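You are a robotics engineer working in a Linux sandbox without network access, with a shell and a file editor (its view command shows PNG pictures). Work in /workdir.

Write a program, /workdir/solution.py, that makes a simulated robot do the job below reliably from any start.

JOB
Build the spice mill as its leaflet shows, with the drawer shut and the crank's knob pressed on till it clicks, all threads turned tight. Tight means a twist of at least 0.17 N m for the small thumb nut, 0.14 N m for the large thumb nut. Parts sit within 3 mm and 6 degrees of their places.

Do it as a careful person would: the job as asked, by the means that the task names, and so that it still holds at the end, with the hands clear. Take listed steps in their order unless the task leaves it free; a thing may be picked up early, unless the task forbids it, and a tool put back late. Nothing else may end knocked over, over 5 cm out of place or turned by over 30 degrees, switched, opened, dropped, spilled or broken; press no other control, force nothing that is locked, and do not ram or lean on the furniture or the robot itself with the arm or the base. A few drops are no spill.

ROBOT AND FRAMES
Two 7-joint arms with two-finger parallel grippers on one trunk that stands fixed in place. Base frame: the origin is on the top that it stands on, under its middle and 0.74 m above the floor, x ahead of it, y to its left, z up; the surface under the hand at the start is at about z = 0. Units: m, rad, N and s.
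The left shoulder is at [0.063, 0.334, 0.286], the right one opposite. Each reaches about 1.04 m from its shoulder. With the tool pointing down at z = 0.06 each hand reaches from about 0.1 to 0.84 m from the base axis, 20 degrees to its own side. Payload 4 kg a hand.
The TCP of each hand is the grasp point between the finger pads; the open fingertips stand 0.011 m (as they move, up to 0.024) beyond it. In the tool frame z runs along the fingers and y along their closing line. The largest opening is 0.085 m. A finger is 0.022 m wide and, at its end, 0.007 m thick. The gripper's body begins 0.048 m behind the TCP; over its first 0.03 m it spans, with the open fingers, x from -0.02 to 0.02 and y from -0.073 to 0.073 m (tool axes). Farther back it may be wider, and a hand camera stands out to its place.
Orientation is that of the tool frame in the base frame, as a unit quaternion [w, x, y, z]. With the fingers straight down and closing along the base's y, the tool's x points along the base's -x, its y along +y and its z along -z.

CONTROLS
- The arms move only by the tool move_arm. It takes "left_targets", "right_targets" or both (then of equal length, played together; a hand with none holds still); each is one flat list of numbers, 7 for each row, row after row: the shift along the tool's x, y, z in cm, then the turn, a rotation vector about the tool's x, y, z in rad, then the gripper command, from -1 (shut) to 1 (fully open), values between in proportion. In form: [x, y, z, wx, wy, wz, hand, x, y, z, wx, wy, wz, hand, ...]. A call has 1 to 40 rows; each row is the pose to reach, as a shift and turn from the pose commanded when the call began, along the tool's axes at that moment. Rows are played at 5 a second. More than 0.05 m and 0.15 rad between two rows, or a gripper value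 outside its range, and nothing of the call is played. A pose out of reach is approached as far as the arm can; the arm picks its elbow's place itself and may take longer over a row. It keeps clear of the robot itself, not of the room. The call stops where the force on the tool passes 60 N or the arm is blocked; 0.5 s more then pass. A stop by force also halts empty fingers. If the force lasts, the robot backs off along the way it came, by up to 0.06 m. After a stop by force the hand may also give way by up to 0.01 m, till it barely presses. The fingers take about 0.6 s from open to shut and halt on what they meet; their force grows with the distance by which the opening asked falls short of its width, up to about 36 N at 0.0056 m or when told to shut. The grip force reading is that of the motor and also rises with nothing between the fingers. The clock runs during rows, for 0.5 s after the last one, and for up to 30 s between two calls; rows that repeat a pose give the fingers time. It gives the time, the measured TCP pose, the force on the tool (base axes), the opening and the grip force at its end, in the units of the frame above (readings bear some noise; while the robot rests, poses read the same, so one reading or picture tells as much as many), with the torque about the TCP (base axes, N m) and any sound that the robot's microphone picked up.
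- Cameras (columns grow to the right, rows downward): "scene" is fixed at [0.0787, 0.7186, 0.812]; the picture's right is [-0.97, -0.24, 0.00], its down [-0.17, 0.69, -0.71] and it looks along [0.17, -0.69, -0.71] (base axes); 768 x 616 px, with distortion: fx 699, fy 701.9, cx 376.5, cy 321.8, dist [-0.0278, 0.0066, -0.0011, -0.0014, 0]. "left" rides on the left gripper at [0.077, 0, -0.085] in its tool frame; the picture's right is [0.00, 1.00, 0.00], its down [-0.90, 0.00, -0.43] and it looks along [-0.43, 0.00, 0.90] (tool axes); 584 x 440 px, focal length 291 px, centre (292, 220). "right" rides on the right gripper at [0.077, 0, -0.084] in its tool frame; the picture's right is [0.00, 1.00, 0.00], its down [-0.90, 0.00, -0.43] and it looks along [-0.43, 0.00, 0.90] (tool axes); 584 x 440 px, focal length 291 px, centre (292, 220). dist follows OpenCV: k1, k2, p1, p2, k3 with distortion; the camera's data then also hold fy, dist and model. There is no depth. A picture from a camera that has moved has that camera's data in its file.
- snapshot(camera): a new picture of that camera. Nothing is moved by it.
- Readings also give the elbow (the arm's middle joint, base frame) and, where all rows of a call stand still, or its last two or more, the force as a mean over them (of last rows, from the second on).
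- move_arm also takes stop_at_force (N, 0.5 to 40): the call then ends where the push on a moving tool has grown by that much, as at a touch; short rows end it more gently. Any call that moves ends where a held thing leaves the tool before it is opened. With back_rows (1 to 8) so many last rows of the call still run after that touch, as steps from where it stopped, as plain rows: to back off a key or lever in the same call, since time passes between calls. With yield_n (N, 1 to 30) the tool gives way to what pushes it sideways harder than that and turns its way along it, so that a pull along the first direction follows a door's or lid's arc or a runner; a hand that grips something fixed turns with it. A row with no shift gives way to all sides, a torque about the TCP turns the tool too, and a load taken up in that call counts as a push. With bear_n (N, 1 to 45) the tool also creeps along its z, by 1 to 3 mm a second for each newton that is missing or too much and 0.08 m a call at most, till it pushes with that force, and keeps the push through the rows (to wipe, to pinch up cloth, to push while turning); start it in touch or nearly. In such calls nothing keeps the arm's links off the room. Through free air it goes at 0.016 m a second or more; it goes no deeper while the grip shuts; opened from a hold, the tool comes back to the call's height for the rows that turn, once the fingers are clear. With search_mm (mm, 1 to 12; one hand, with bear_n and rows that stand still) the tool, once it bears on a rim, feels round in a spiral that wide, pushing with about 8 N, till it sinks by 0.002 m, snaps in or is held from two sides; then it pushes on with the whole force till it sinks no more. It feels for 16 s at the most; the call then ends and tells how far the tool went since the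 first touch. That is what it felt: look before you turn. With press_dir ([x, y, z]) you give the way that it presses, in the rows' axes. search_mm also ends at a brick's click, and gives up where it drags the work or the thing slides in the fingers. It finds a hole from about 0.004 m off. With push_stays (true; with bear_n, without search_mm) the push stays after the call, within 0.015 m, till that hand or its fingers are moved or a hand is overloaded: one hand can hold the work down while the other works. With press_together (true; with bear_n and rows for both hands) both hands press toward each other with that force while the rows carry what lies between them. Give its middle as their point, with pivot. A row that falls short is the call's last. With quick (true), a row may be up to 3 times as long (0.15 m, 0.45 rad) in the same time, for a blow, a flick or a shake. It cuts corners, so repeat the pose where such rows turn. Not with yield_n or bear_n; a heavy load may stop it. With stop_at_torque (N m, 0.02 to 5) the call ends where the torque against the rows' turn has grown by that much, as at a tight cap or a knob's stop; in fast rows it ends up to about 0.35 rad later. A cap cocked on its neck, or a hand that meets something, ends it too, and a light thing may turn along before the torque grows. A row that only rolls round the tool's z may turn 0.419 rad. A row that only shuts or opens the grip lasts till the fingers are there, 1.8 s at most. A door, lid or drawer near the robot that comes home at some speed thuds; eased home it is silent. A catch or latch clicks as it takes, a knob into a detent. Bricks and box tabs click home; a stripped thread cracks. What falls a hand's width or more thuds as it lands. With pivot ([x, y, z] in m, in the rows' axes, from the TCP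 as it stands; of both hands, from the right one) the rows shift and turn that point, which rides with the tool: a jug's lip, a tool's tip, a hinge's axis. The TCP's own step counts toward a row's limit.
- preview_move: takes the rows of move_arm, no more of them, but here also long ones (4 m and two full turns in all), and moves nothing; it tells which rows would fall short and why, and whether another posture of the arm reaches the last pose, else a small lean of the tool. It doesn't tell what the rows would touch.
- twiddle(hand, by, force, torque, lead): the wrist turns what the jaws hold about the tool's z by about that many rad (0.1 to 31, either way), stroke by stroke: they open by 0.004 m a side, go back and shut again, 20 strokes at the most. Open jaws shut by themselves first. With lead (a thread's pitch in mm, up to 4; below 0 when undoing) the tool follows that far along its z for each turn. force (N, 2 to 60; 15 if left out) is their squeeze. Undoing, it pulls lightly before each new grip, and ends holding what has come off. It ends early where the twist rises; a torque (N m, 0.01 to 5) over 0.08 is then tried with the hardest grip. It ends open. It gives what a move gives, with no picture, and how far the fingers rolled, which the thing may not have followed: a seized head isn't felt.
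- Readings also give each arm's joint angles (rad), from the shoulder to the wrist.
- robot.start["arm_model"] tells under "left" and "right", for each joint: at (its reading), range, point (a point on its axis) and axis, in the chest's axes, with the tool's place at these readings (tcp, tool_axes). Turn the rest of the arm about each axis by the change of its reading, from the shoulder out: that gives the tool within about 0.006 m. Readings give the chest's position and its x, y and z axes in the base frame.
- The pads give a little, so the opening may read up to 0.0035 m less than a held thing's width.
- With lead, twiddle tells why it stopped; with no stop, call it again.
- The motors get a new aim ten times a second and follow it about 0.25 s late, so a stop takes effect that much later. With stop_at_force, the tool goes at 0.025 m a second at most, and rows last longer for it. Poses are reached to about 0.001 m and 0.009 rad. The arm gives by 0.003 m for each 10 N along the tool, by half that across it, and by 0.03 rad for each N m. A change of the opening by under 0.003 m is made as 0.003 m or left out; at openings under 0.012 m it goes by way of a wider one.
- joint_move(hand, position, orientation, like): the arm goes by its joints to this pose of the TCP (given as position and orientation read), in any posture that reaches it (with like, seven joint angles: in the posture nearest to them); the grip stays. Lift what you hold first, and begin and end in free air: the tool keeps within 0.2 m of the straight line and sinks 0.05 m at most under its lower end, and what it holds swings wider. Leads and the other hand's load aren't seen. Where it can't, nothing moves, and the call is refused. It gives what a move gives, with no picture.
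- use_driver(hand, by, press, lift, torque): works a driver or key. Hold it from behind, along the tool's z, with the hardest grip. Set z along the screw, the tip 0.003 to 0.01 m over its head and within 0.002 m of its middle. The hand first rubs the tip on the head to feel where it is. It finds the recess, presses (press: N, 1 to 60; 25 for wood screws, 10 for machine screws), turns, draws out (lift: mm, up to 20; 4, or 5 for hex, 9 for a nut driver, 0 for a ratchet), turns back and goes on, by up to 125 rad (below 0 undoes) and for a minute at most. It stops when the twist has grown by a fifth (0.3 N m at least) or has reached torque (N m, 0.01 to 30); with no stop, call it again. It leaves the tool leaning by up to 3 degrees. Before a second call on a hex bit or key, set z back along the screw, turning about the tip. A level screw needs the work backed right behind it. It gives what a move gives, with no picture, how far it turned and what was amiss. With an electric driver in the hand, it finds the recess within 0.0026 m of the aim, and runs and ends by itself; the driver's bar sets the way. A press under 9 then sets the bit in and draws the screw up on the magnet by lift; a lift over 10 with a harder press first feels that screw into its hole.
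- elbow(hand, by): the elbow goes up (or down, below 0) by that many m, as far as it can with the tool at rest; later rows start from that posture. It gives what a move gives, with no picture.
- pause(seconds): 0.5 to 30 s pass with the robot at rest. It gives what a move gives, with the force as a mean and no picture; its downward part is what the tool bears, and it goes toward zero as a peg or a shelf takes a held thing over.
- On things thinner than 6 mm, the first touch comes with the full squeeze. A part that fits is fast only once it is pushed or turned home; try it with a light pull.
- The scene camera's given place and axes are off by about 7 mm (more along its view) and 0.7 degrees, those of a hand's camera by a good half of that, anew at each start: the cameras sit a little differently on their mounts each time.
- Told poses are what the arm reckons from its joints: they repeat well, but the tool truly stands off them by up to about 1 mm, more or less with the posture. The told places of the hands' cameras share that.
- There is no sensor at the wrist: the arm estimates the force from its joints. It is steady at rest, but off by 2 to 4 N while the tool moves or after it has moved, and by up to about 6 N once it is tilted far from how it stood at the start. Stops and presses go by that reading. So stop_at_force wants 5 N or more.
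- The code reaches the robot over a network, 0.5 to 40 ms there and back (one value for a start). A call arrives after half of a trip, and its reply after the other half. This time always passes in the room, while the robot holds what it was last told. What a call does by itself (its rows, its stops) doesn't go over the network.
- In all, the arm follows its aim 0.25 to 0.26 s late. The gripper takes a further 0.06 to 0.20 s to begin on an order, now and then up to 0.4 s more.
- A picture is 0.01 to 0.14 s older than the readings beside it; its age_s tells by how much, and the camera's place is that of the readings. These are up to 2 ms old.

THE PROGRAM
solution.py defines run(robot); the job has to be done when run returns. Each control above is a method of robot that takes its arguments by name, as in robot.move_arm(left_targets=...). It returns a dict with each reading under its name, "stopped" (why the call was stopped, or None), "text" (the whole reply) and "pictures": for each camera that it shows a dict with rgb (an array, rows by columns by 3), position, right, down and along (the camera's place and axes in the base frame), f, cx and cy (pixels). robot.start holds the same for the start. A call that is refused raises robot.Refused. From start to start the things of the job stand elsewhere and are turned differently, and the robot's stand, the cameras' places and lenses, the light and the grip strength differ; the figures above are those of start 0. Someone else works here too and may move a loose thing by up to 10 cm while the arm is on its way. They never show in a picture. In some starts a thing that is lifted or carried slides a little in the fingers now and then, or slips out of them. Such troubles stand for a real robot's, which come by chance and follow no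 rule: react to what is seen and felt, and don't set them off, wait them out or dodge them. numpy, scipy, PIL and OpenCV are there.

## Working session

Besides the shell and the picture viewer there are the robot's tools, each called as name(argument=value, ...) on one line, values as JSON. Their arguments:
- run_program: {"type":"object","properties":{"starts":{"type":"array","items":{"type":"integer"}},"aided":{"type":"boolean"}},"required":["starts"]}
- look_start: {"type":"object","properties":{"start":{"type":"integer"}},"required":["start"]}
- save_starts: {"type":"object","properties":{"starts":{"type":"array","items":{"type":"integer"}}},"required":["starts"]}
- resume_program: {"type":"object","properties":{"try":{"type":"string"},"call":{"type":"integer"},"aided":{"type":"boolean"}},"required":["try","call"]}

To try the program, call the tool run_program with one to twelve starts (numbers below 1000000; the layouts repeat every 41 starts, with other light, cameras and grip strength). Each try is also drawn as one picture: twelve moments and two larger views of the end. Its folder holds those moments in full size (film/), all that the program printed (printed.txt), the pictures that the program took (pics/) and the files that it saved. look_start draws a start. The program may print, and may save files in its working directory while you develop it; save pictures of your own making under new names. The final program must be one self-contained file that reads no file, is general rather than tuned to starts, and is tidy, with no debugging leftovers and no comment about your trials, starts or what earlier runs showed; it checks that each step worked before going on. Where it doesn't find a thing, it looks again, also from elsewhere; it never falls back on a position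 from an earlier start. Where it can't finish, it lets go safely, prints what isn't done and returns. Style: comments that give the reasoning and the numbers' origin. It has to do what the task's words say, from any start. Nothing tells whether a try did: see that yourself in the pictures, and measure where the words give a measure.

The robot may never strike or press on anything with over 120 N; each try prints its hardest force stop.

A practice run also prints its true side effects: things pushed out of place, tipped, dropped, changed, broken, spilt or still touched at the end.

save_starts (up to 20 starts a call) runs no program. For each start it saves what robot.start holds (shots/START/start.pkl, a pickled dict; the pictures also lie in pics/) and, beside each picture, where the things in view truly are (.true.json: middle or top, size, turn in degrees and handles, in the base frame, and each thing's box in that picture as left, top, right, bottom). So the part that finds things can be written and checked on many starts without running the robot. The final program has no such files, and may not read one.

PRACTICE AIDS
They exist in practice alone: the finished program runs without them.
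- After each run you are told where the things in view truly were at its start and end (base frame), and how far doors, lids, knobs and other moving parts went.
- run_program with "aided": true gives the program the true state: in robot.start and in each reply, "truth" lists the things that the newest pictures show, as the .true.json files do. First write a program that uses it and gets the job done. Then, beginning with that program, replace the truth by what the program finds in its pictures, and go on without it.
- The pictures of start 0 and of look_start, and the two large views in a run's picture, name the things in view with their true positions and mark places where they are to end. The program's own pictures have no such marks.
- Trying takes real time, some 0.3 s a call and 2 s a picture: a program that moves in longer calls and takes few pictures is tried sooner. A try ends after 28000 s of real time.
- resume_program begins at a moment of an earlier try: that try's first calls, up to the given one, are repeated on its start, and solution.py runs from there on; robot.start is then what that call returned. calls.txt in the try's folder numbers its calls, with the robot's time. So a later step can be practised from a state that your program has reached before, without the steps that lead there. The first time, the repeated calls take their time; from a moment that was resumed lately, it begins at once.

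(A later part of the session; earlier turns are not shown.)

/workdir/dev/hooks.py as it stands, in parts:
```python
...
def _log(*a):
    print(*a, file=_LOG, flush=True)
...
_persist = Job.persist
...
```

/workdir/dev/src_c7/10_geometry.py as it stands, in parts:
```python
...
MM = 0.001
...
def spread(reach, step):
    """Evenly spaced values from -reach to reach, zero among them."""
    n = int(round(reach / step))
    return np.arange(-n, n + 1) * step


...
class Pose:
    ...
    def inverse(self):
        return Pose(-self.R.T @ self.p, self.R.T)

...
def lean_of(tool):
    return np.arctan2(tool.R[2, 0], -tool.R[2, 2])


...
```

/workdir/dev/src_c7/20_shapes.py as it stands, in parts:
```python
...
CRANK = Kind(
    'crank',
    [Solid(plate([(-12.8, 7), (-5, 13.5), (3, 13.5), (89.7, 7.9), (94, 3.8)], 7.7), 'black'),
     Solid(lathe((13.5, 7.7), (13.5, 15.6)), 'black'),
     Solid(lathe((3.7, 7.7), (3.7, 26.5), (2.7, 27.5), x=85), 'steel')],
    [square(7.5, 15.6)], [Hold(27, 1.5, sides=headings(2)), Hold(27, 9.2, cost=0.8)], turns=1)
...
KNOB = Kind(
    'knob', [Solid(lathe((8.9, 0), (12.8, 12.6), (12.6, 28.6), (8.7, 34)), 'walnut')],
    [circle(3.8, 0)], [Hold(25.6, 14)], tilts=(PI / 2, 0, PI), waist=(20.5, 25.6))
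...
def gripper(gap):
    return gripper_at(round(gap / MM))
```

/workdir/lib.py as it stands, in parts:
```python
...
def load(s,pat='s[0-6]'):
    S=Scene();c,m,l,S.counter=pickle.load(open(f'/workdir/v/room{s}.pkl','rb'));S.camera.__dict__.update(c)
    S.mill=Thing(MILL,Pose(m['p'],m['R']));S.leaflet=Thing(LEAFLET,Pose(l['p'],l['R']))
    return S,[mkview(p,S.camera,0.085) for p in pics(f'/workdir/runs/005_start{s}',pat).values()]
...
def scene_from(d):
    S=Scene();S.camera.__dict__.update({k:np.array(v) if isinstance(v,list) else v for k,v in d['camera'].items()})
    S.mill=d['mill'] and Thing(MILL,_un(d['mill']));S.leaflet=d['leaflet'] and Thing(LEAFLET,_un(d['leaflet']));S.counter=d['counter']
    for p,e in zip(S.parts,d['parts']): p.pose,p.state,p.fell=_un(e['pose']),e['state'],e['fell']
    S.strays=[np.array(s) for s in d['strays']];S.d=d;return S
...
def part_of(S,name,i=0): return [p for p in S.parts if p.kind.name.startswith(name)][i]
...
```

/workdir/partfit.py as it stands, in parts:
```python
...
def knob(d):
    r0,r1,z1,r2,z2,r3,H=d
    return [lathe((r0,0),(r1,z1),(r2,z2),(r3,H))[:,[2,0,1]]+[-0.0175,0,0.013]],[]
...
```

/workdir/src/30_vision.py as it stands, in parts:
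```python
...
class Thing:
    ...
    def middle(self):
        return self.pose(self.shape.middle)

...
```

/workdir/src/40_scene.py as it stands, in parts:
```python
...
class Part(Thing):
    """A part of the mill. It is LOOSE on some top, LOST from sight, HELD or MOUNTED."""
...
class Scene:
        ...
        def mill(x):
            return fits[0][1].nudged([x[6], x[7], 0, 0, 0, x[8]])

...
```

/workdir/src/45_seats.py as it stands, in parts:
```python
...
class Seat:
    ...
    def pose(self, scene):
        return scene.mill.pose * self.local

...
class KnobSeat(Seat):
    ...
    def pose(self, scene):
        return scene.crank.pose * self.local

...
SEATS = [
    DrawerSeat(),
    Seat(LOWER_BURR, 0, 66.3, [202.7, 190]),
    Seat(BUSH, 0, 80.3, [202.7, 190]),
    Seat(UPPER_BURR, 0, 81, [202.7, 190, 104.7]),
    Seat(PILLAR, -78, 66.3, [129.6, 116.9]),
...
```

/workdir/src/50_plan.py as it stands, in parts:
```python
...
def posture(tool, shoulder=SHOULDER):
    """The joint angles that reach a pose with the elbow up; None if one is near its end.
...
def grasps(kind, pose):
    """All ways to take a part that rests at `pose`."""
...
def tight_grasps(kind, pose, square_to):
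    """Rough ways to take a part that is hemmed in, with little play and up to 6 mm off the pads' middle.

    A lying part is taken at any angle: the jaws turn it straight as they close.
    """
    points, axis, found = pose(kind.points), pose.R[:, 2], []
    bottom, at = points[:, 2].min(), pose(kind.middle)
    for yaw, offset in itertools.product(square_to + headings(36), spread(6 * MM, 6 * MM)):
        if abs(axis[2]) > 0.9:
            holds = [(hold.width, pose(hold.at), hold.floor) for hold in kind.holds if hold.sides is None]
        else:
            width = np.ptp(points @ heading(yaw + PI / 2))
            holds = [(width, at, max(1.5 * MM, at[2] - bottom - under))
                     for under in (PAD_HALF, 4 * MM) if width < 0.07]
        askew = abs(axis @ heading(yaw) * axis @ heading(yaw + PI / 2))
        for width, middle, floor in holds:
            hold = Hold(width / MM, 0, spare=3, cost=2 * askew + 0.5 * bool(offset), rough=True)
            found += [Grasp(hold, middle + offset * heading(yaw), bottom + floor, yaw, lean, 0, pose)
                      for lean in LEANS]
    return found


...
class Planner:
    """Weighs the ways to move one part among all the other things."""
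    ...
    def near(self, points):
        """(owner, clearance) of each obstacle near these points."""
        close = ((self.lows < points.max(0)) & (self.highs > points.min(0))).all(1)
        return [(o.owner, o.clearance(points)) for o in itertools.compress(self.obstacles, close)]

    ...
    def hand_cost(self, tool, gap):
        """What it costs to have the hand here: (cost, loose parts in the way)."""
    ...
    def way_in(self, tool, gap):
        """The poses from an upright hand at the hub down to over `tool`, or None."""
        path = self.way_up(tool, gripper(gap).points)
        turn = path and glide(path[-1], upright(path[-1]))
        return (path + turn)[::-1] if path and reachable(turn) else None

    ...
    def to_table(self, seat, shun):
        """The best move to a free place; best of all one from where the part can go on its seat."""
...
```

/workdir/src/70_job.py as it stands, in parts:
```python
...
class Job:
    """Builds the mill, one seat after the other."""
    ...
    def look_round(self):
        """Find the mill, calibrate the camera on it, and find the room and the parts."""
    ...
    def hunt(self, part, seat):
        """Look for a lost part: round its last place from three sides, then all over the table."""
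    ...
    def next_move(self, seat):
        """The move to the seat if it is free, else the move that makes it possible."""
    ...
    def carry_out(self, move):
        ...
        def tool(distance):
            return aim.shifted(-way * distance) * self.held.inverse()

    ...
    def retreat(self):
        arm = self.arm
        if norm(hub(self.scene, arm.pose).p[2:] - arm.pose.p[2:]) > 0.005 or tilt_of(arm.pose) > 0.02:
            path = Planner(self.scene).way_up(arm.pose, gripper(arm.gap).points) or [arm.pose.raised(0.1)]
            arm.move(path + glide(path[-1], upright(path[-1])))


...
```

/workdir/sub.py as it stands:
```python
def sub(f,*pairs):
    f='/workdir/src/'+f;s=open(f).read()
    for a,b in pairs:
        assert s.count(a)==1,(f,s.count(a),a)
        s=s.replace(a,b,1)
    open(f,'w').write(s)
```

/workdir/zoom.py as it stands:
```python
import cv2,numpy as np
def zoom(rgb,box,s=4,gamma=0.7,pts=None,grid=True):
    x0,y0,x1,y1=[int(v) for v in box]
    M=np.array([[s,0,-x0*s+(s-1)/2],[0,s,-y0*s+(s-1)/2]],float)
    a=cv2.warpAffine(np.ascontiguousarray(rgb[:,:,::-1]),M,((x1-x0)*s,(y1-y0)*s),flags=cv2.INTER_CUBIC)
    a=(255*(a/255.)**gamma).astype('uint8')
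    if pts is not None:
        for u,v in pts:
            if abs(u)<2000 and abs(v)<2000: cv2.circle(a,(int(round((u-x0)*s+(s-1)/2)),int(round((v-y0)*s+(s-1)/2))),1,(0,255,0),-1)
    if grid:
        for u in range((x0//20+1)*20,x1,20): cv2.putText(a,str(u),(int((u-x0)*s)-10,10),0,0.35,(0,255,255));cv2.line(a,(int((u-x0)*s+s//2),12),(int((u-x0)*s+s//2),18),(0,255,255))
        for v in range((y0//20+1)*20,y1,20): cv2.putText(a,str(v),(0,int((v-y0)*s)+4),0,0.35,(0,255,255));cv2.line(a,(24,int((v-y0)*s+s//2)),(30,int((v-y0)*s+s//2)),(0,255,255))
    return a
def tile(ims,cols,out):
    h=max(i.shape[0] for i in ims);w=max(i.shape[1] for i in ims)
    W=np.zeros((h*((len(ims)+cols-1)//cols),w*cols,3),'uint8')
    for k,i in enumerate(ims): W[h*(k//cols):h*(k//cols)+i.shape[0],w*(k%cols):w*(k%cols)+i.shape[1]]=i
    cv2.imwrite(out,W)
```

```bash
cd /workdir && export OMP_NUM_THREADS=1 OPENBLAS_NUM_THREADS=1 && cat > t45.py <<'E'
exec(open('lib.py').read())
import collections
f=sorted(glob.glob('runs/027_start15/c*.pkl'))[0];S=scene_from(pickle.load(open(f,'rb')));print(f)
upto=int(sys.argv[1])
for s in SEATS[:upto]:
    p=next(p for p in S.parts if p.kind is s.kind and p.state==Part.LOOSE);p.pose=s.pose(S);p.state=Part.MOUNTED
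K=part_of(S,'knob');print(K.state,K.middle,K.pose.R[:,2],S.mill.pose.p,S.mill.pose.yaw,S.mill.pose.inverse()(K.middle))
P=Planner(S,K)
nm=lambda o:getattr(getattr(o,'shape',None),'name','mill' if o is S.mill else str(o))
for name,G in (('plain',grasps(KNOB,K.pose)),('tight',tight_grasps(KNOB,K.pose,S.mill.pose.yaw))):
  c=collections.Counter();best=[]
  for x in G:
    if posture(x.tool) is None: c['reach']+=1;continue
    h=P.hand_cost(x.tool,x.hold.opening)
    c['ok' if h[0]<np.inf else 'hit']+=1
    hand=gripper(x.hold.opening);F=min(P.near(x.tool(hand.fingers)),key=lambda a:a[1],default=(0,1));B=min(P.near(x.tool(hand.body)),key=lambda a:a[1],default=(0,1))
    best.append((min(F[1],B[1]-.003),f'yaw {x.tool.yaw:.2f} lean {lean_of(x.tool):.2f} w {x.hold.width*1e3:.0f} {nm(F[0])} {F[1]*1e3:.1f} {nm(B[0])} {B[1]*1e3:.1f} cost {h[0]:.1f} way {h[0]<np.inf and P.way_in(x.tool,x.hold.opening) is not None}'))
  print(name,c)
  for b in sorted(best,reverse=True)[:8]: print('  ',b[1])
m=P.to_table(SEATS[-1],[S.mill.pose.p]);print(m and (m.cost,m.blockers))
print([ (j['range']) for j in pickle.load(open('shots/15/start.pkl','rb'))['arm_model']['right']['joints']] if 'joints' in pickle.load(open('shots/15/start.pkl','rb'))['arm_model']['right'] else pickle.load(open('shots/15/start.pkl','rb'))['arm_model']['right'].keys())
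E
python t45.py 16; python t45.py 0
```

```text
runs/027_start15/c024.pkl
0 [ 0.329 -0.285  0.013] [-0.416 -0.909  0.   ] [ 0.395 -0.206  0.   ] 0.0022825551422771817 [-0.067 -0.079  0.013]
plain Counter({'hit': 12, 'reach': 10})
   yaw 1.14 lean -0.92 w 26 mill -5.6 mill 11.9 cost inf way False
   yaw -2.00 lean 0.92 w 26 mill -5.6 mill 11.9 cost inf way False
   yaw 1.14 lean 0.00 w 26 mill -9.3 mill -12.4 cost inf way False
   yaw 1.14 lean 0.25 w 26 mill -11.1 lid -21.3 cost inf way False
   yaw -2.00 lean 0.00 w 26 mill -9.3 lid -28.4 cost inf way False
   yaw -2.00 lean -0.45 w 26 mill -13.1 lid -28.7 cost inf way False
   yaw -2.00 lean -0.25 w 26 mill -11.1 lid -28.7 cost inf way False
   yaw 1.14 lean 0.45 w 26 mill -13.1 lid -29.7 cost inf way False
tight Counter({'hit': 990, 'reach': 954})
   yaw 1.22 lean -0.80 w 27 mill -1.2 mill 12.0 cost inf way False
   yaw -1.92 lean 0.80 w 27 mill -1.2 mill 12.0 cost inf way False
   yaw -0.17 lean 0.00 w 37 mill 7.6 lid 1.7 cost inf way False
   yaw -0.17 lean 0.00 w 37 mill 6.6 hopper 1.2 cost inf way False
   yaw 1.22 lean -0.80 w 27 mill -3.0 mill 12.0 cost inf way False
   yaw -1.92 lean 0.80 w 27 mill -3.0 mill 12.0 cost inf way False
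   yaw 0.53 lean 0.00 w 34 mill -2.0 mill -0.1 cost inf way False
   yaw 0.53 lean 0.00 w 34 mill -0.4 mill -0.1 cost inf way False
None
dict_keys(['at', 'range', 'point', 'axis', 'slides', 'tcp', 'tool_axes'])
runs/027_start15/c024.pkl
0 [ 0.329 -0.285  0.013] [-0.416 -0.909  0.   ] [ 0.395 -0.206  0.   ] 0.0022825551422771817 [-0.067 -0.079  0.013]
plain Counter({'hit': 12, 'reach': 10})
   yaw 1.14 lean -0.92 w 26 mill -5.6 burr ring 1.3 cost inf way False
   yaw -2.00 lean 0.92 w 26 mill -5.6 burr ring -5.2 cost inf way False
   yaw 1.14 lean 0.00 w 26 mill -9.3 mill -12.4 cost inf way False
   yaw -2.00 lean 0.00 w 26 mill -9.3 mill -12.4 cost inf way False
   yaw 1.14 lean 0.25 w 26 mill -11.1 mill -17.9 cost inf way False
   yaw -2.00 lean -0.25 w 26 mill -11.1 mill -17.9 cost inf way False
   yaw 1.14 lean 0.45 w 26 mill -13.1 mill -21.6 cost inf way False
   yaw -2.00 lean -0.45 w 26 mill -13.1 mill -21.6 cost inf way False
tight Counter({'hit': 988, 'reach': 954, 'ok': 2})
   yaw -2.79 lean 0.00 w 37 mill 3.0 mill 3.6 cost 1.6 way True
   yaw -2.79 lean 0.00 w 37 mill 1.1 mill 3.6 cost 1.6 way True
   yaw -0.17 lean 0.00 w 37 mill 7.6 mill 2.7 cost inf way False
   yaw -0.17 lean 0.00 w 37 mill 6.6 mill 1.9 cost inf way False
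   yaw 1.22 lean -0.80 w 27 mill -1.2 burr ring 2.0 cost inf way False
   yaw -1.92 lean 0.80 w 27 mill -1.2 mill 12.0 cost inf way False
   yaw -2.96 lean 0.00 w 38 mill 1.6 mill 0.2 cost inf way False
   yaw -3.14 lean 0.00 w 38 mill 6.5 mill 0.2 cost inf way False
(np.float64(4.069916390768326), set())
dict_keys(['at', 'range', 'point', 'axis', 'slides', 'tcp', 'tool_axes'])
```

```bash
cd /workdir && export OMP_NUM_THREADS=1 OPENBLAS_NUM_THREADS=1 && cat > e.py <<'E'
from sub import sub
sub('50_plan.py',("with little play and up to 6 mm off the pads' middle.","with little play and up to 8 mm off the pads' middle."),
("spread(6 * MM, 6 * MM)","spread(8 * MM, 4 * MM)"))
E
python e.py; time python t45.py 16 | tail -12; python - <<'E'
import pickle
d=pickle.load(open('/workdir/shots/15/start.pkl','rb'))['arm_model']['right'];print(d['range'])
E
cat build.py; ls dev
```

```text
   yaw 1.14 lean 0.45 w 26 mill -13.1 lid -29.7 cost inf way False
tight Counter({'hit': 1648, 'reach': 1589, 'ok': 3})
   yaw 1.22 lean -0.80 w 27 mill 0.7 mill 12.0 cost 1.6 way True
   yaw -1.92 lean 0.80 w 27 mill 0.7 mill 12.0 cost 1.9 way False
   yaw -0.17 lean 0.00 w 37 mill 9.6 lid 3.5 cost 2.0 way True
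   yaw -0.17 lean 0.00 w 37 mill 8.6 hopper 3.0 cost inf way False
   yaw 0.53 lean 0.00 w 34 mill 1.4 mill 1.8 cost inf way False
   yaw 0.53 lean 0.00 w 34 mill -1.4 mill 1.7 cost inf way False
   yaw 1.22 lean -0.80 w 27 mill -2.3 mill 12.0 cost inf way False
   yaw -1.92 lean 0.80 w 27 mill -2.3 mill 12.0 cost inf way False
(np.float64(3.9070869370439514), set())
dict_keys(['at', 'range', 'point', 'axis', 'slides', 'tcp', 'tool_axes'])
[[-3.05433, 3.05433], [-2.19911, 2.19911], [-3.05433, 3.05433], [0.03491, 2.53073], [-3.05433, 3.05433], [-2.04204, 2.04204], [-3.05433, 3.05433]]
"""build.py [final] [key=value ...] ; resume=runs/xxx/cNNN.pkl"""
import sys,glob,base64,zlib
src=''.join(open(f).read() for f in sorted(glob.glob('/workdir/src/*.py')))
if 'final' not in sys.argv:
    dev={}
    for a in sys.argv[1:]:
        k,v=a.split('=');dev[k]=base64.b64encode(zlib.compress(open(v,'rb').read())).decode() if k=='resume' else v if k=='extra' else eval(v)
    src+=f'\nDEV = {dev!r}\n'+open('/workdir/dev/hooks.py').read()
    if 'extra' in dev: src+=open(dev['extra']).read()
compile(src,'solution.py','exec');open('/workdir/solution.py','w').write(src)
arm0.py
base.py
base2.py
e1.py
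e2.py
e3.py
e4.py
e5.py
e6.py
fit0.py
hooks.py
kin.py
src_c5
src_c6
src_c7
x1.py
x2.py
x3.py
x4.py
real	0m16.856s
user	0m16.494s
sys	0m0.097s
```

```bash
cd /workdir && cat > dev/x5.py <<'E'

def _build(self):
    self.look_round()
    S=self.scene;knob=next(p for p in S.parts if p.kind is KNOB)
    for s in SEATS[:-1]:
        p=Part(s.kind,s.pose(S),Part.MOUNTED);S.parts.append(p)
        if s.kind is CRANK: S.crank=p
    def step(seat):
        if knob.state==Part.LOST: self.hunt(knob,seat)
        m=self.next_move(seat)
        if m.seat: _log('READY',m.cost);return True
        self.carry_out(m)
    _persist(self,step,SEATS[-1])
    self.retreat()
Job.build=_build
E
python build.py extra=dev/x5.py
```

```text
(no output)
```

run_program(starts=[15,19], aided=true)

```text
start 15: the program ran to its end; ended at 181 s after 55 calls; force stops 0; side effects: none; picture: runs/028_start15/film.png
truly, at the start (base frame, m): mill drawer middle [0.063, -0.126, 0.019], turned -118.0 degrees; lower burr middle [0.112, -0.222, 0.007], turned -87.0 degrees; copper bush middle [0.225, -0.452, 0.005], turned -4.0 degrees; upper burr middle [0.264, -0.176, 0.051], turned -118.0 degrees; green burr ring middle [0.314, -0.396, 0.018], turned 58.0 degrees; hopper middle [0.409, 0.054, 0.023], turned -42.0 degrees; pillar middle [0.504, -0.459, 0.018], turned 112.0 degrees; red fibre washer middle [0.49, -0.177, 0.004], turned 72.0 degrees; red fibre washer middle [0.198, 0.024, 0.004], turned 37.0 degrees; hopper lid middle [0.505, -0.271, 0.011], turned 177.0 degrees; crank middle [0.433, -0.452, 0.014], turned 97.0 degrees; steel collar middle [0.495, -0.419, 0.004], turned -92.0 degrees; small thumb nut middle [0.25, -0.05, 0.007], turned 106.0 degrees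; small thumb nut middle [0.103, 0.089, 0.007], turned 48.0 degrees; large thumb nut middle [0.372, -0.531, 0.007], turned 44.0 degrees; crank knob middle [0.327, -0.286, 0.013], turned 147.0 degrees
truly, at the end (base frame, m): mill drawer middle [0.063, -0.126, 0.019], turned -118.0 degrees; lower burr middle [0.112, -0.222, 0.007], turned -87.0 degrees; copper bush middle [0.225, -0.452, 0.005], turned -4.0 degrees; upper burr middle [0.264, -0.176, 0.051], turned -118.0 degrees; green burr ring middle [0.314, -0.396, 0.018], turned 58.0 degrees; hopper middle [0.409, 0.054, 0.023], turned -42.0 degrees; pillar middle [0.504, -0.459, 0.018], turned 112.0 degrees; red fibre washer middle [0.49, -0.177, 0.004], turned 72.0 degrees; pillar middle [0.116, -0.498, 0.018], turned 13.0 degrees; red fibre washer middle [0.198, 0.024, 0.004], turned 37.0 degrees; hopper lid middle [0.505, -0.271, 0.011], turned 177.0 degrees; crank middle [0.433, -0.452, 0.014], turned 97.0 degrees; steel collar middle [0.495, -0.419, 0.004], turned -92.0 degrees; small thumb nut middle [0.25, -0.05, 0.007], turned 106.0 degrees; small thumb nut middle [0.103, 0.089, 0.007], turned 48.0 degrees; large thumb nut middle [0.372, -0.531, 0.007], turned 44.0 degrees
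t 181 mishaps 0 hunts 0 aside 2

start 19: the program ran to its end; ended at 134 s after 40 calls; force stops 0; side effects: none; picture: runs/028_start19/film.png
truly, at the start (base frame, m): mill drawer middle [0.361, 0.096, 0.019], turned -46.0 degrees; lower burr middle [0.501, -0.109, 0.007], turned -51.0 degrees; copper bush middle [0.185, -0.384, 0.005], turned -89.0 degrees; upper burr middle [0.259, -0.205, 0.051], turned -112.0 degrees; green burr ring middle [0.245, -0.081, 0.018], turned -44.0 degrees; hopper middle [0.457, 0.216, 0.023], turned 8.0 degrees; pillar middle [0.162, -0.228, 0.018], turned 70.0 degrees; red fibre washer middle [0.294, 0.008, 0.004], turned -34.0 degrees; pillar middle [0.271, -0.27, 0.018], turned 32.0 degrees; red fibre washer middle [0.242, 0.266, 0.004], turned -127.0 degrees; hopper lid middle [0.489, 0.1, 0.011], turned 4.0 degrees; crank middle [0.364, -0.352, 0.014], turned 126.0 degrees; steel collar middle [0.222, -0.315, 0.004], turned 93.0 degrees; small thumb nut middle [0.139, 0.029, 0.007], turned 41.0 degrees; small thumb nut middle [0.194, 0.12, 0.007], turned 147.0 degrees; large thumb nut middle [0.164, -0.159, 0.007], turned 160.0 degrees
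truly, at the end (base frame, m): mill drawer middle [0.361, 0.096, 0.019], turned -46.0 degrees; lower burr middle [0.501, -0.109, 0.007], turned -51.0 degrees; copper bush middle [0.185, -0.384, 0.005], turned -89.0 degrees; upper burr middle [0.259, -0.205, 0.051], turned -112.0 degrees; green burr ring middle [0.245, -0.081, 0.018], turned -44.0 degrees; hopper middle [0.457, 0.216, 0.023], turned 8.0 degrees; pillar middle [0.162, -0.228, 0.018], turned 70.0 degrees; red fibre washer middle [0.294, 0.008, 0.004], turned -34.0 degrees; pillar middle [0.271, -0.27, 0.018], turned 32.0 degrees; red fibre washer middle [0.242, 0.266, 0.004], turned -127.0 degrees; hopper lid middle [0.489, 0.1, 0.011], turned 4.0 degrees; crank middle [0.364, -0.352, 0.014], turned 126.0 degrees; steel collar middle [0.222, -0.315, 0.004], turned 93.0 degrees; small thumb nut middle [0.139, 0.029, 0.007], turned 41.0 degrees; small thumb nut middle [0.194, 0.12, 0.007], turned 147.0 degrees; large thumb nut middle [0.164, -0.159, 0.007], turned 160.0 degrees
t 134 mishaps 0 hunts 0 aside 1
```

```bash
cd /workdir && for s in 15 19; do grep -n -A60 "^MOVE" runs/028_start$s/log.txt | cut -c1-210 | grep -v "^[0-9]*-search" | head -48; echo; done
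```

```text
46:MOVE knob ASIDE cost 3.94 hold 37.3 from [320.5, -283.7, 31.7] yaw -0.172 lean 0.000 to [207.6, 115.0, 31.7] yaw -0.172 lean 0.000
47-  26 t128.7 joint_move {'hand': 'right', 'like': [0.18, -0.07, 0.0, 1.99, -0.0, 1.23, 2.79]} [320.7, -284.1, 290.2] yaw -0.174 lean -0.002 F[-0.4, -1.1, -0.1] g85.2 q[0.3, -0.1, 0.1, 2.0, 0.0, 1.2, 2.8]  
48-  27 t131.0 move_arm  [319.6, -283.5, 91.1] yaw -0.172 lean 0.002 n9 err [-0.9, 0.2, -0.6] 0.003 F[-1.2, -0.5, 0.9] g43.5 q[0.2, 0.3, 0.0, 2.4, -0.0, 0.4, 2.8]  
49-  28 PIC
50-refit knob q 0.78 moved [-0.2, 0.7, 0.0] 0.007 
51-  29 t132.1 move_arm  [320.0, -282.6, 92.3] yaw -0.164 lean 0.002 n2 err [-0.4, 0.6, 0.6] 0.003 F[-1.4, 0.2, 0.5] g43.5 q[0.2, 0.3, 0.0, 2.4, -0.0, 0.4, 2.8]  
52-  30 t135.6 move_arm {'stop_at_force': 10} [320.9, -282.8, 31.9] yaw -0.164 lean 0.002 n15 err [0.5, 0.4, 0.2] 0.003 F[-1.6, 0.2, 0.7] g43.5 q[0.1, 0.5, -0.1, 2.4, 0.2, 0.2, 2.6]  
53-  31 t137.0 move_arm  [320.7, -282.7, 32.3] yaw -0.164 lean 0.002 n1 err [0.3, 0.5, 0.6] 0.003 F[-1.3, 0.3, 0.7] g36.3 q[0.1, 0.5, -0.1, 2.4, 0.2, 0.2, 2.6]  
54-  32 t138.0 move_arm  [320.6, -282.6, 52.4] yaw -0.164 lean 0.002 n2 err [0.2, 0.6, 0.7] 0.005 F[-1.5, -1.0, -1.2] g36.3 q[0.1, 0.5, -0.1, 2.4, 0.2, 0.3, 2.6]  
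55-  33 t142.9 move_arm  [206.6, 115.4, 229.6] yaw -0.172 lean -0.002 n22 err [-1.0, 0.4, -2.1] 0.003 F[-0.7, -1.3, 0.8] g36.3 q[0.9, 0.5, -0.6, 1.5, 0.3, 1.2, 1.5]  
56-  34 t144.6 move_arm  [207.9, 114.4, 62.0] yaw -0.170 lean -0.002 n6 err [0.1, -0.5, -0.3] 0.006 F[-2.0, -0.3, 0.2] g36.3 q[1.0, 0.7, -0.5, 1.7, 0.5, 0.8, 1.3]  
57-  35 t147.0 move_arm {'stop_at_force': 8} [207.5, 115.0, 32.8] yaw -0.170 lean -0.002 n9 err [-0.3, 0.1, 0.5] 0.006 F[-2.4, -1.0, 1.2] g36.3 q[1.0, 0.8, -0.4, 1.8, 0.5, 0.7, 1.3]  
58-let_go [-172.4, 336.0, 13.3] yaw -1.995 up [-0.412, -0.911, 0.002]
59-  36 t147.9 move_arm  [208.2, 114.4, 32.7] yaw -0.170 lean -0.002 n1 err [0.4, -0.5, 0.4] 0.006 F[-2.3, -0.6, -0.6] g43.2 q[1.0, 0.8, -0.4, 1.8, 0.5, 0.7, 1.3]  
60-  37 t148.8 move_arm  [208.1, 115.0, 52.7] yaw -0.170 lean -0.002 n2 err [0.3, 0.1, 0.4] 0.005 F[-1.9, -0.9, -0.5] g43.2 q[1.0, 0.8, -0.5, 1.7, 0.5, 0.7, 1.3]  
61-  38 t149.8 move_arm  [208.0, 114.8, 81.9] yaw -0.170 lean 0.006 n2 err [0.2, -0.1, -0.4] 0.005 F[-1.1, 0.1, -0.5] g43.2 q[0.9, 0.7, -0.5, 1.7, 0.4, 0.8, 1.4]  
62-  39 PIC
63-refit knob q 0.89 moved [1.3, -1.0, 0.0] 0.059 
64-  40 t152.3 move_arm  [279.7, 114.9, 289.9] yaw -0.170 lean 0.000 n9 err [-0.3, 0.1, -0.1] 0.000 F[-2.0, 0.6, 0.3] g43.2 q[0.8, 0.5, -0.6, 1.3, 0.3, 1.4, 1.6]  
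65:MOVE knob ASIDE cost 0.10 hold 25.6 from [216.4, 108.9, 25.8] yaw -1.934 lean 0.000 to [217.7, 110.9, 25.8] yaw -0.887 lean -0.000
66-  41 t157.9 joint_move {'hand': 'right', 'like': [1.11, 0.45, 0.0, 1.33, -0.0, 1.36, 0.1]} [280.6, 108.8, 289.8] yaw -1.933 lean 0.002 F[-2.0, -0.2, 0.3] g43.2 q[1.1, 0.5, -0.0, 1.3, 0.0, 1.4, 0.1]  
67-  42 t160.4 move_arm  [215.8, 108.4, 85.8] yaw -1.933 lean -0.002 n10 err [-0.6, -0.5, -0.0] 0.004 F[-1.2, 0.2, -0.1] g38.1 q[1.2, 0.6, -0.0, 1.7, 0.0, 0.8, -0.1]  
68-  43 PIC
69-refit knob q 0.82 moved [-1.5, -0.4, 0.0] 0.024 
70-  44 t161.4 move_arm  [215.9, 108.5, 86.0] yaw -1.916 lean -0.002 n2 err [0.5, 0.2, 0.2] 0.007 F[-1.2, 0.7, 0.8] g38.1 q[1.2, 0.6, -0.0, 1.7, 0.0, 0.8, -0.0]  
71-  45 t165.0 move_arm {'stop_at_force': 10} [215.6, 108.2, 25.8] yaw -1.916 lean -0.004 n15 err [0.2, -0.1, -0.0] 0.007 F[-2.1, -0.5, 1.5] g38.1 q[1.2, 0.8, -0.0, 1.8, 0.1, 0.6, -0.1]  
72-  46 t166.1 move_arm  [215.3, 108.4, 25.8] yaw -1.915 lean 0.001 n1 err [-0.1, 0.1, -0.0] 0.005 F[-1.5, -0.1, 1.5] g25.5 q[1.2, 0.8, -0.0, 1.8, 0.1, 0.6, -0.0]  
73-  47 t167.0 move_arm  [215.9, 108.5, 46.1] yaw -1.915 lean 0.001 n2 err [0.5, 0.2, 0.3] 0.005 F[-1.2, 0.7, 0.5] g25.5 q[1.2, 0.7, -0.1, 1.8, 0.1, 0.7, -0.0]  
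74-  48 t171.8 move_arm  [217.0, 111.1, 225.8] yaw -0.887 lean -0.004 n21 err [-0.7, 0.2, -0.0] 0.004 F[-0.9, -0.2, 0.7] g25.5 q[1.0, 0.5, -0.3, 1.5, 0.1, 1.2, 0.9]  
75-  49 t173.5 move_arm  [217.2, 110.7, 55.2] yaw -0.887 lean 0.002 n6 err [-0.4, -0.2, -0.6] 0.006 F[-1.8, 0.4, 0.1] g25.5 q[1.1, 0.7, -0.2, 1.8, 0.2, 0.7, 0.8]  
76-  50 t175.9 move_arm {'stop_at_force': 8} [217.5, 111.5, 25.7] yaw -0.887 lean 0.002 n9 err [-0.1, 0.6, -0.1] 0.006 F[-1.3, -0.2, 0.9] g25.5 q[1.1, 0.8, -0.2, 1.8, 0.2, 0.6, 0.8]  
77-let_go [-190.1, 334.2, 12.7] yaw -0.885 up [0.633, -0.774, -0.001]
78-  51 t176.8 move_arm  [217.5, 111.5, 25.6] yaw -0.887 lean 0.002 n1 err [-0.1, 0.6, -0.2] 0.006 F[-1.4, -0.4, 1.1] g37.2 q[1.1, 0.8, -0.2, 1.8, 0.2, 0.6, 0.8]  
79-  52 t177.7 move_arm  [217.7, 110.9, 45.9] yaw -0.887 lean 0.001 n2 err [0.1, 0.0, 0.1] 0.004 F[-0.3, -0.9, -0.2] g37.2 q[1.1, 0.7, -0.2, 1.8, 0.2, 0.7, 0.8]  
80-  53 t178.7 move_arm  [217.1, 110.8, 75.6] yaw -0.896 lean 0.004 n2 err [-0.5, -0.1, -0.2] 0.006 F[-0.9, -0.8, -0.5] g37.2 q[1.1, 0.7, -0.2, 1.7, 0.2, 0.7, 0.8]  
81-  54 PIC
82-refit knob q 0.80 moved [1.5, 2.2, 0.0] 0.018 
83-  55 t181.1 move_arm  [280.8, 111.3, 289.7] yaw -0.896 lean -0.001 n9 err [0.8, 0.5, -0.3] 0.002 F[-2.3, -0.1, 0.5] g37.2 q[0.9, 0.5, -0.3, 1.3, 0.1, 1.4, 1.0]  
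84-READY 1.069126152719346
85-END 181.1

46:MOVE knob ASIDE cost 2.95 hold 34.2 from [320.5, -206.7, 32.0] yaw -0.173 lean 0.000 to [468.7, -322.1, 32.0] yaw -0.697 lean -0.000
47-  26 t112.6 joint_move {'hand': 'right', 'like': [0.44, -0.02, 0.0, 1.94, -0.0, 1.22, 2.53]} [320.9, -206.7, 290.2] yaw -0.172 lean 0.002 F[-0.4, 0.4, 0.3] g85.3 q[0.4, -0.0, -0.0, 1.9, -0.0, 1.2, 2.5]  
48-  27 t114.9 move_arm  [319.8, -207.1, 91.4] yaw -0.172 lean -0.002 n9 err [-0.7, -0.4, -0.6] 0.003 F[1.3, -1.0, 0.0] g40.5 q[0.4, 0.3, -0.0, 2.3, 0.0, 0.5, 2.5]  
49-  28 PIC
50-refit knob q 0.79 moved [-0.4, 0.6, 0.0] 0.017 
51-  29 t115.9 move_arm  [321.3, -205.8, 92.5] yaw -0.192 lean -0.002 n2 err [0.9, 0.2, 0.5] 0.004 F[-1.7, -0.8, 0.0] g40.5 q[0.4, 0.3, -0.0, 2.3, 0.0, 0.5, 2.5]  
52-  30 t119.4 move_arm {'stop_at_force': 10} [320.9, -205.7, 32.7] yaw -0.192 lean -0.002 n15 err [0.5, 0.3, 0.7] 0.004 F[0.2, 0.0, 1.5] g40.5 q[0.4, 0.5, -0.0, 2.4, 0.0, 0.2, 2.5]  
53-  31 t120.3 move_arm  [320.7, -205.8, 32.7] yaw -0.192 lean -0.002 n1 err [0.3, 0.2, 0.7] 0.004 F[0.1, -0.1, 1.7] g35.1 q[0.4, 0.5, -0.0, 2.4, 0.0, 0.2, 2.5]  
54-  32 t121.2 move_arm  [320.9, -205.7, 52.6] yaw -0.192 lean -0.002 n2 err [0.5, 0.3, 0.6] 0.004 F[-0.5, -0.7, -2.3] g35.1 q[0.4, 0.5, -0.0, 2.4, 0.0, 0.3, 2.5]  
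55-  33 t124.8 move_arm  [469.2, -321.9, 231.6] yaw -0.698 lean -0.002 n15 err [0.5, 0.2, -0.4] 0.006 F[-0.8, -1.4, -0.8] g35.1 q[0.2, 0.3, 0.2, 1.7, -0.1, 1.1, 2.5]  
56-  34 t126.5 move_arm  [468.4, -321.7, 62.6] yaw -0.696 lean -0.004 n6 err [-0.5, 0.6, -0.1] 0.004 F[-1.1, -0.6, -0.7] g35.1 q[0.1, 0.6, 0.2, 2.0, -0.2, 0.6, 2.6]  
57-  35 t128.8 move_arm {'stop_at_force': 8} [469.4, -321.6, 33.0] yaw -0.696 lean -0.004 n9 err [0.5, 0.7, 0.3] 0.004 F[-0.3, -1.1, 0.1] g35.1 q[0.1, 0.7, 0.1, 2.0, -0.2, 0.5, 2.6]  
58-let_go [69.6, -232.6, 13.1] yaw 0.890 up [0.629, 0.777, -0.001]
59-  36 t130.2 move_arm  [469.3, -321.6, 32.9] yaw -0.696 lean -0.004 n1 err [0.4, 0.7, 0.2] 0.004 F[-0.5, -1.0, 0.3] g40.0 q[0.1, 0.7, 0.1, 2.0, -0.2, 0.5, 2.6]  
60-  37 t131.1 move_arm  [468.9, -321.6, 53.8] yaw -0.696 lean -0.003 n2 err [-0.0, 0.7, 1.1] 0.004 F[0.2, 0.5, -1.7] g40.0 q[0.1, 0.6, 0.1, 2.0, -0.2, 0.6, 2.6]  
61-  38 t132.1 move_arm  [468.8, -323.0, 82.0] yaw -0.704 lean -0.000 n2 err [-0.1, -0.7, -0.7] 0.006 F[-0.2, -0.5, -0.8] g40.0 q[0.1, 0.6, 0.2, 2.0, -0.2, 0.6, 2.6]  
62-  39 PIC
63-refit knob q 0.83 moved [-2.7, 2.9, 0.0] 0.009 
64-  40 t134.3 move_arm  [450.8, -322.3, 290.1] yaw -0.704 lean 0.001 n8 err [0.8, 0.7, 0.1] 0.004 F[0.0, 0.6, 1.7] g40.0 q[0.2, 0.2, 0.2, 1.7, -0.1, 1.3, 2.5]  
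65-READY 1.047870381523119
66-END 134.3
```

View /workdir/runs/028_start15/film.png

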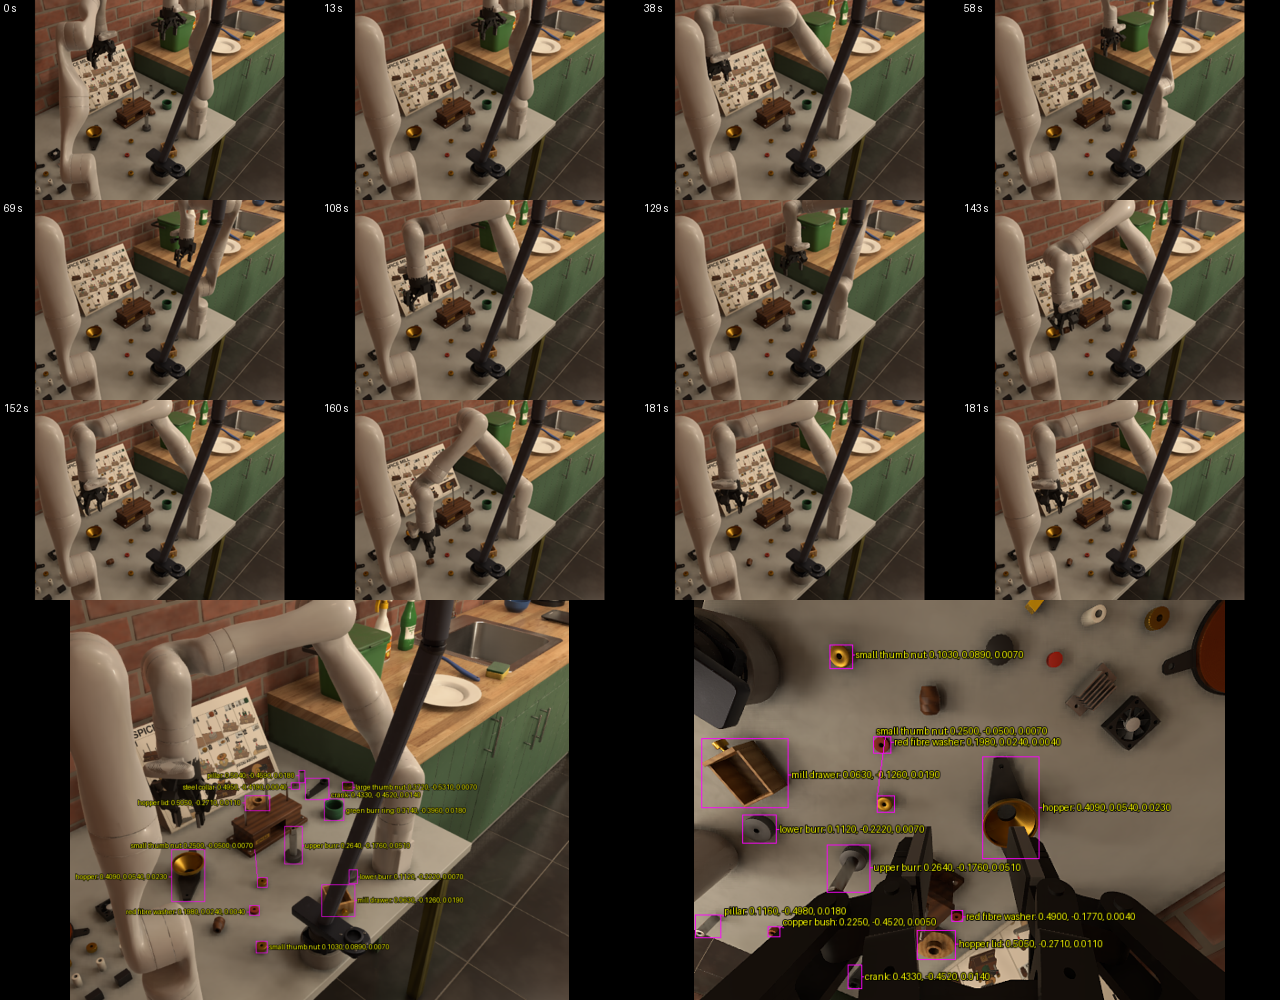

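```bash
cd /workdir
cp -r src dev/src_c9a; python build.py
```

```text
(no output)
```

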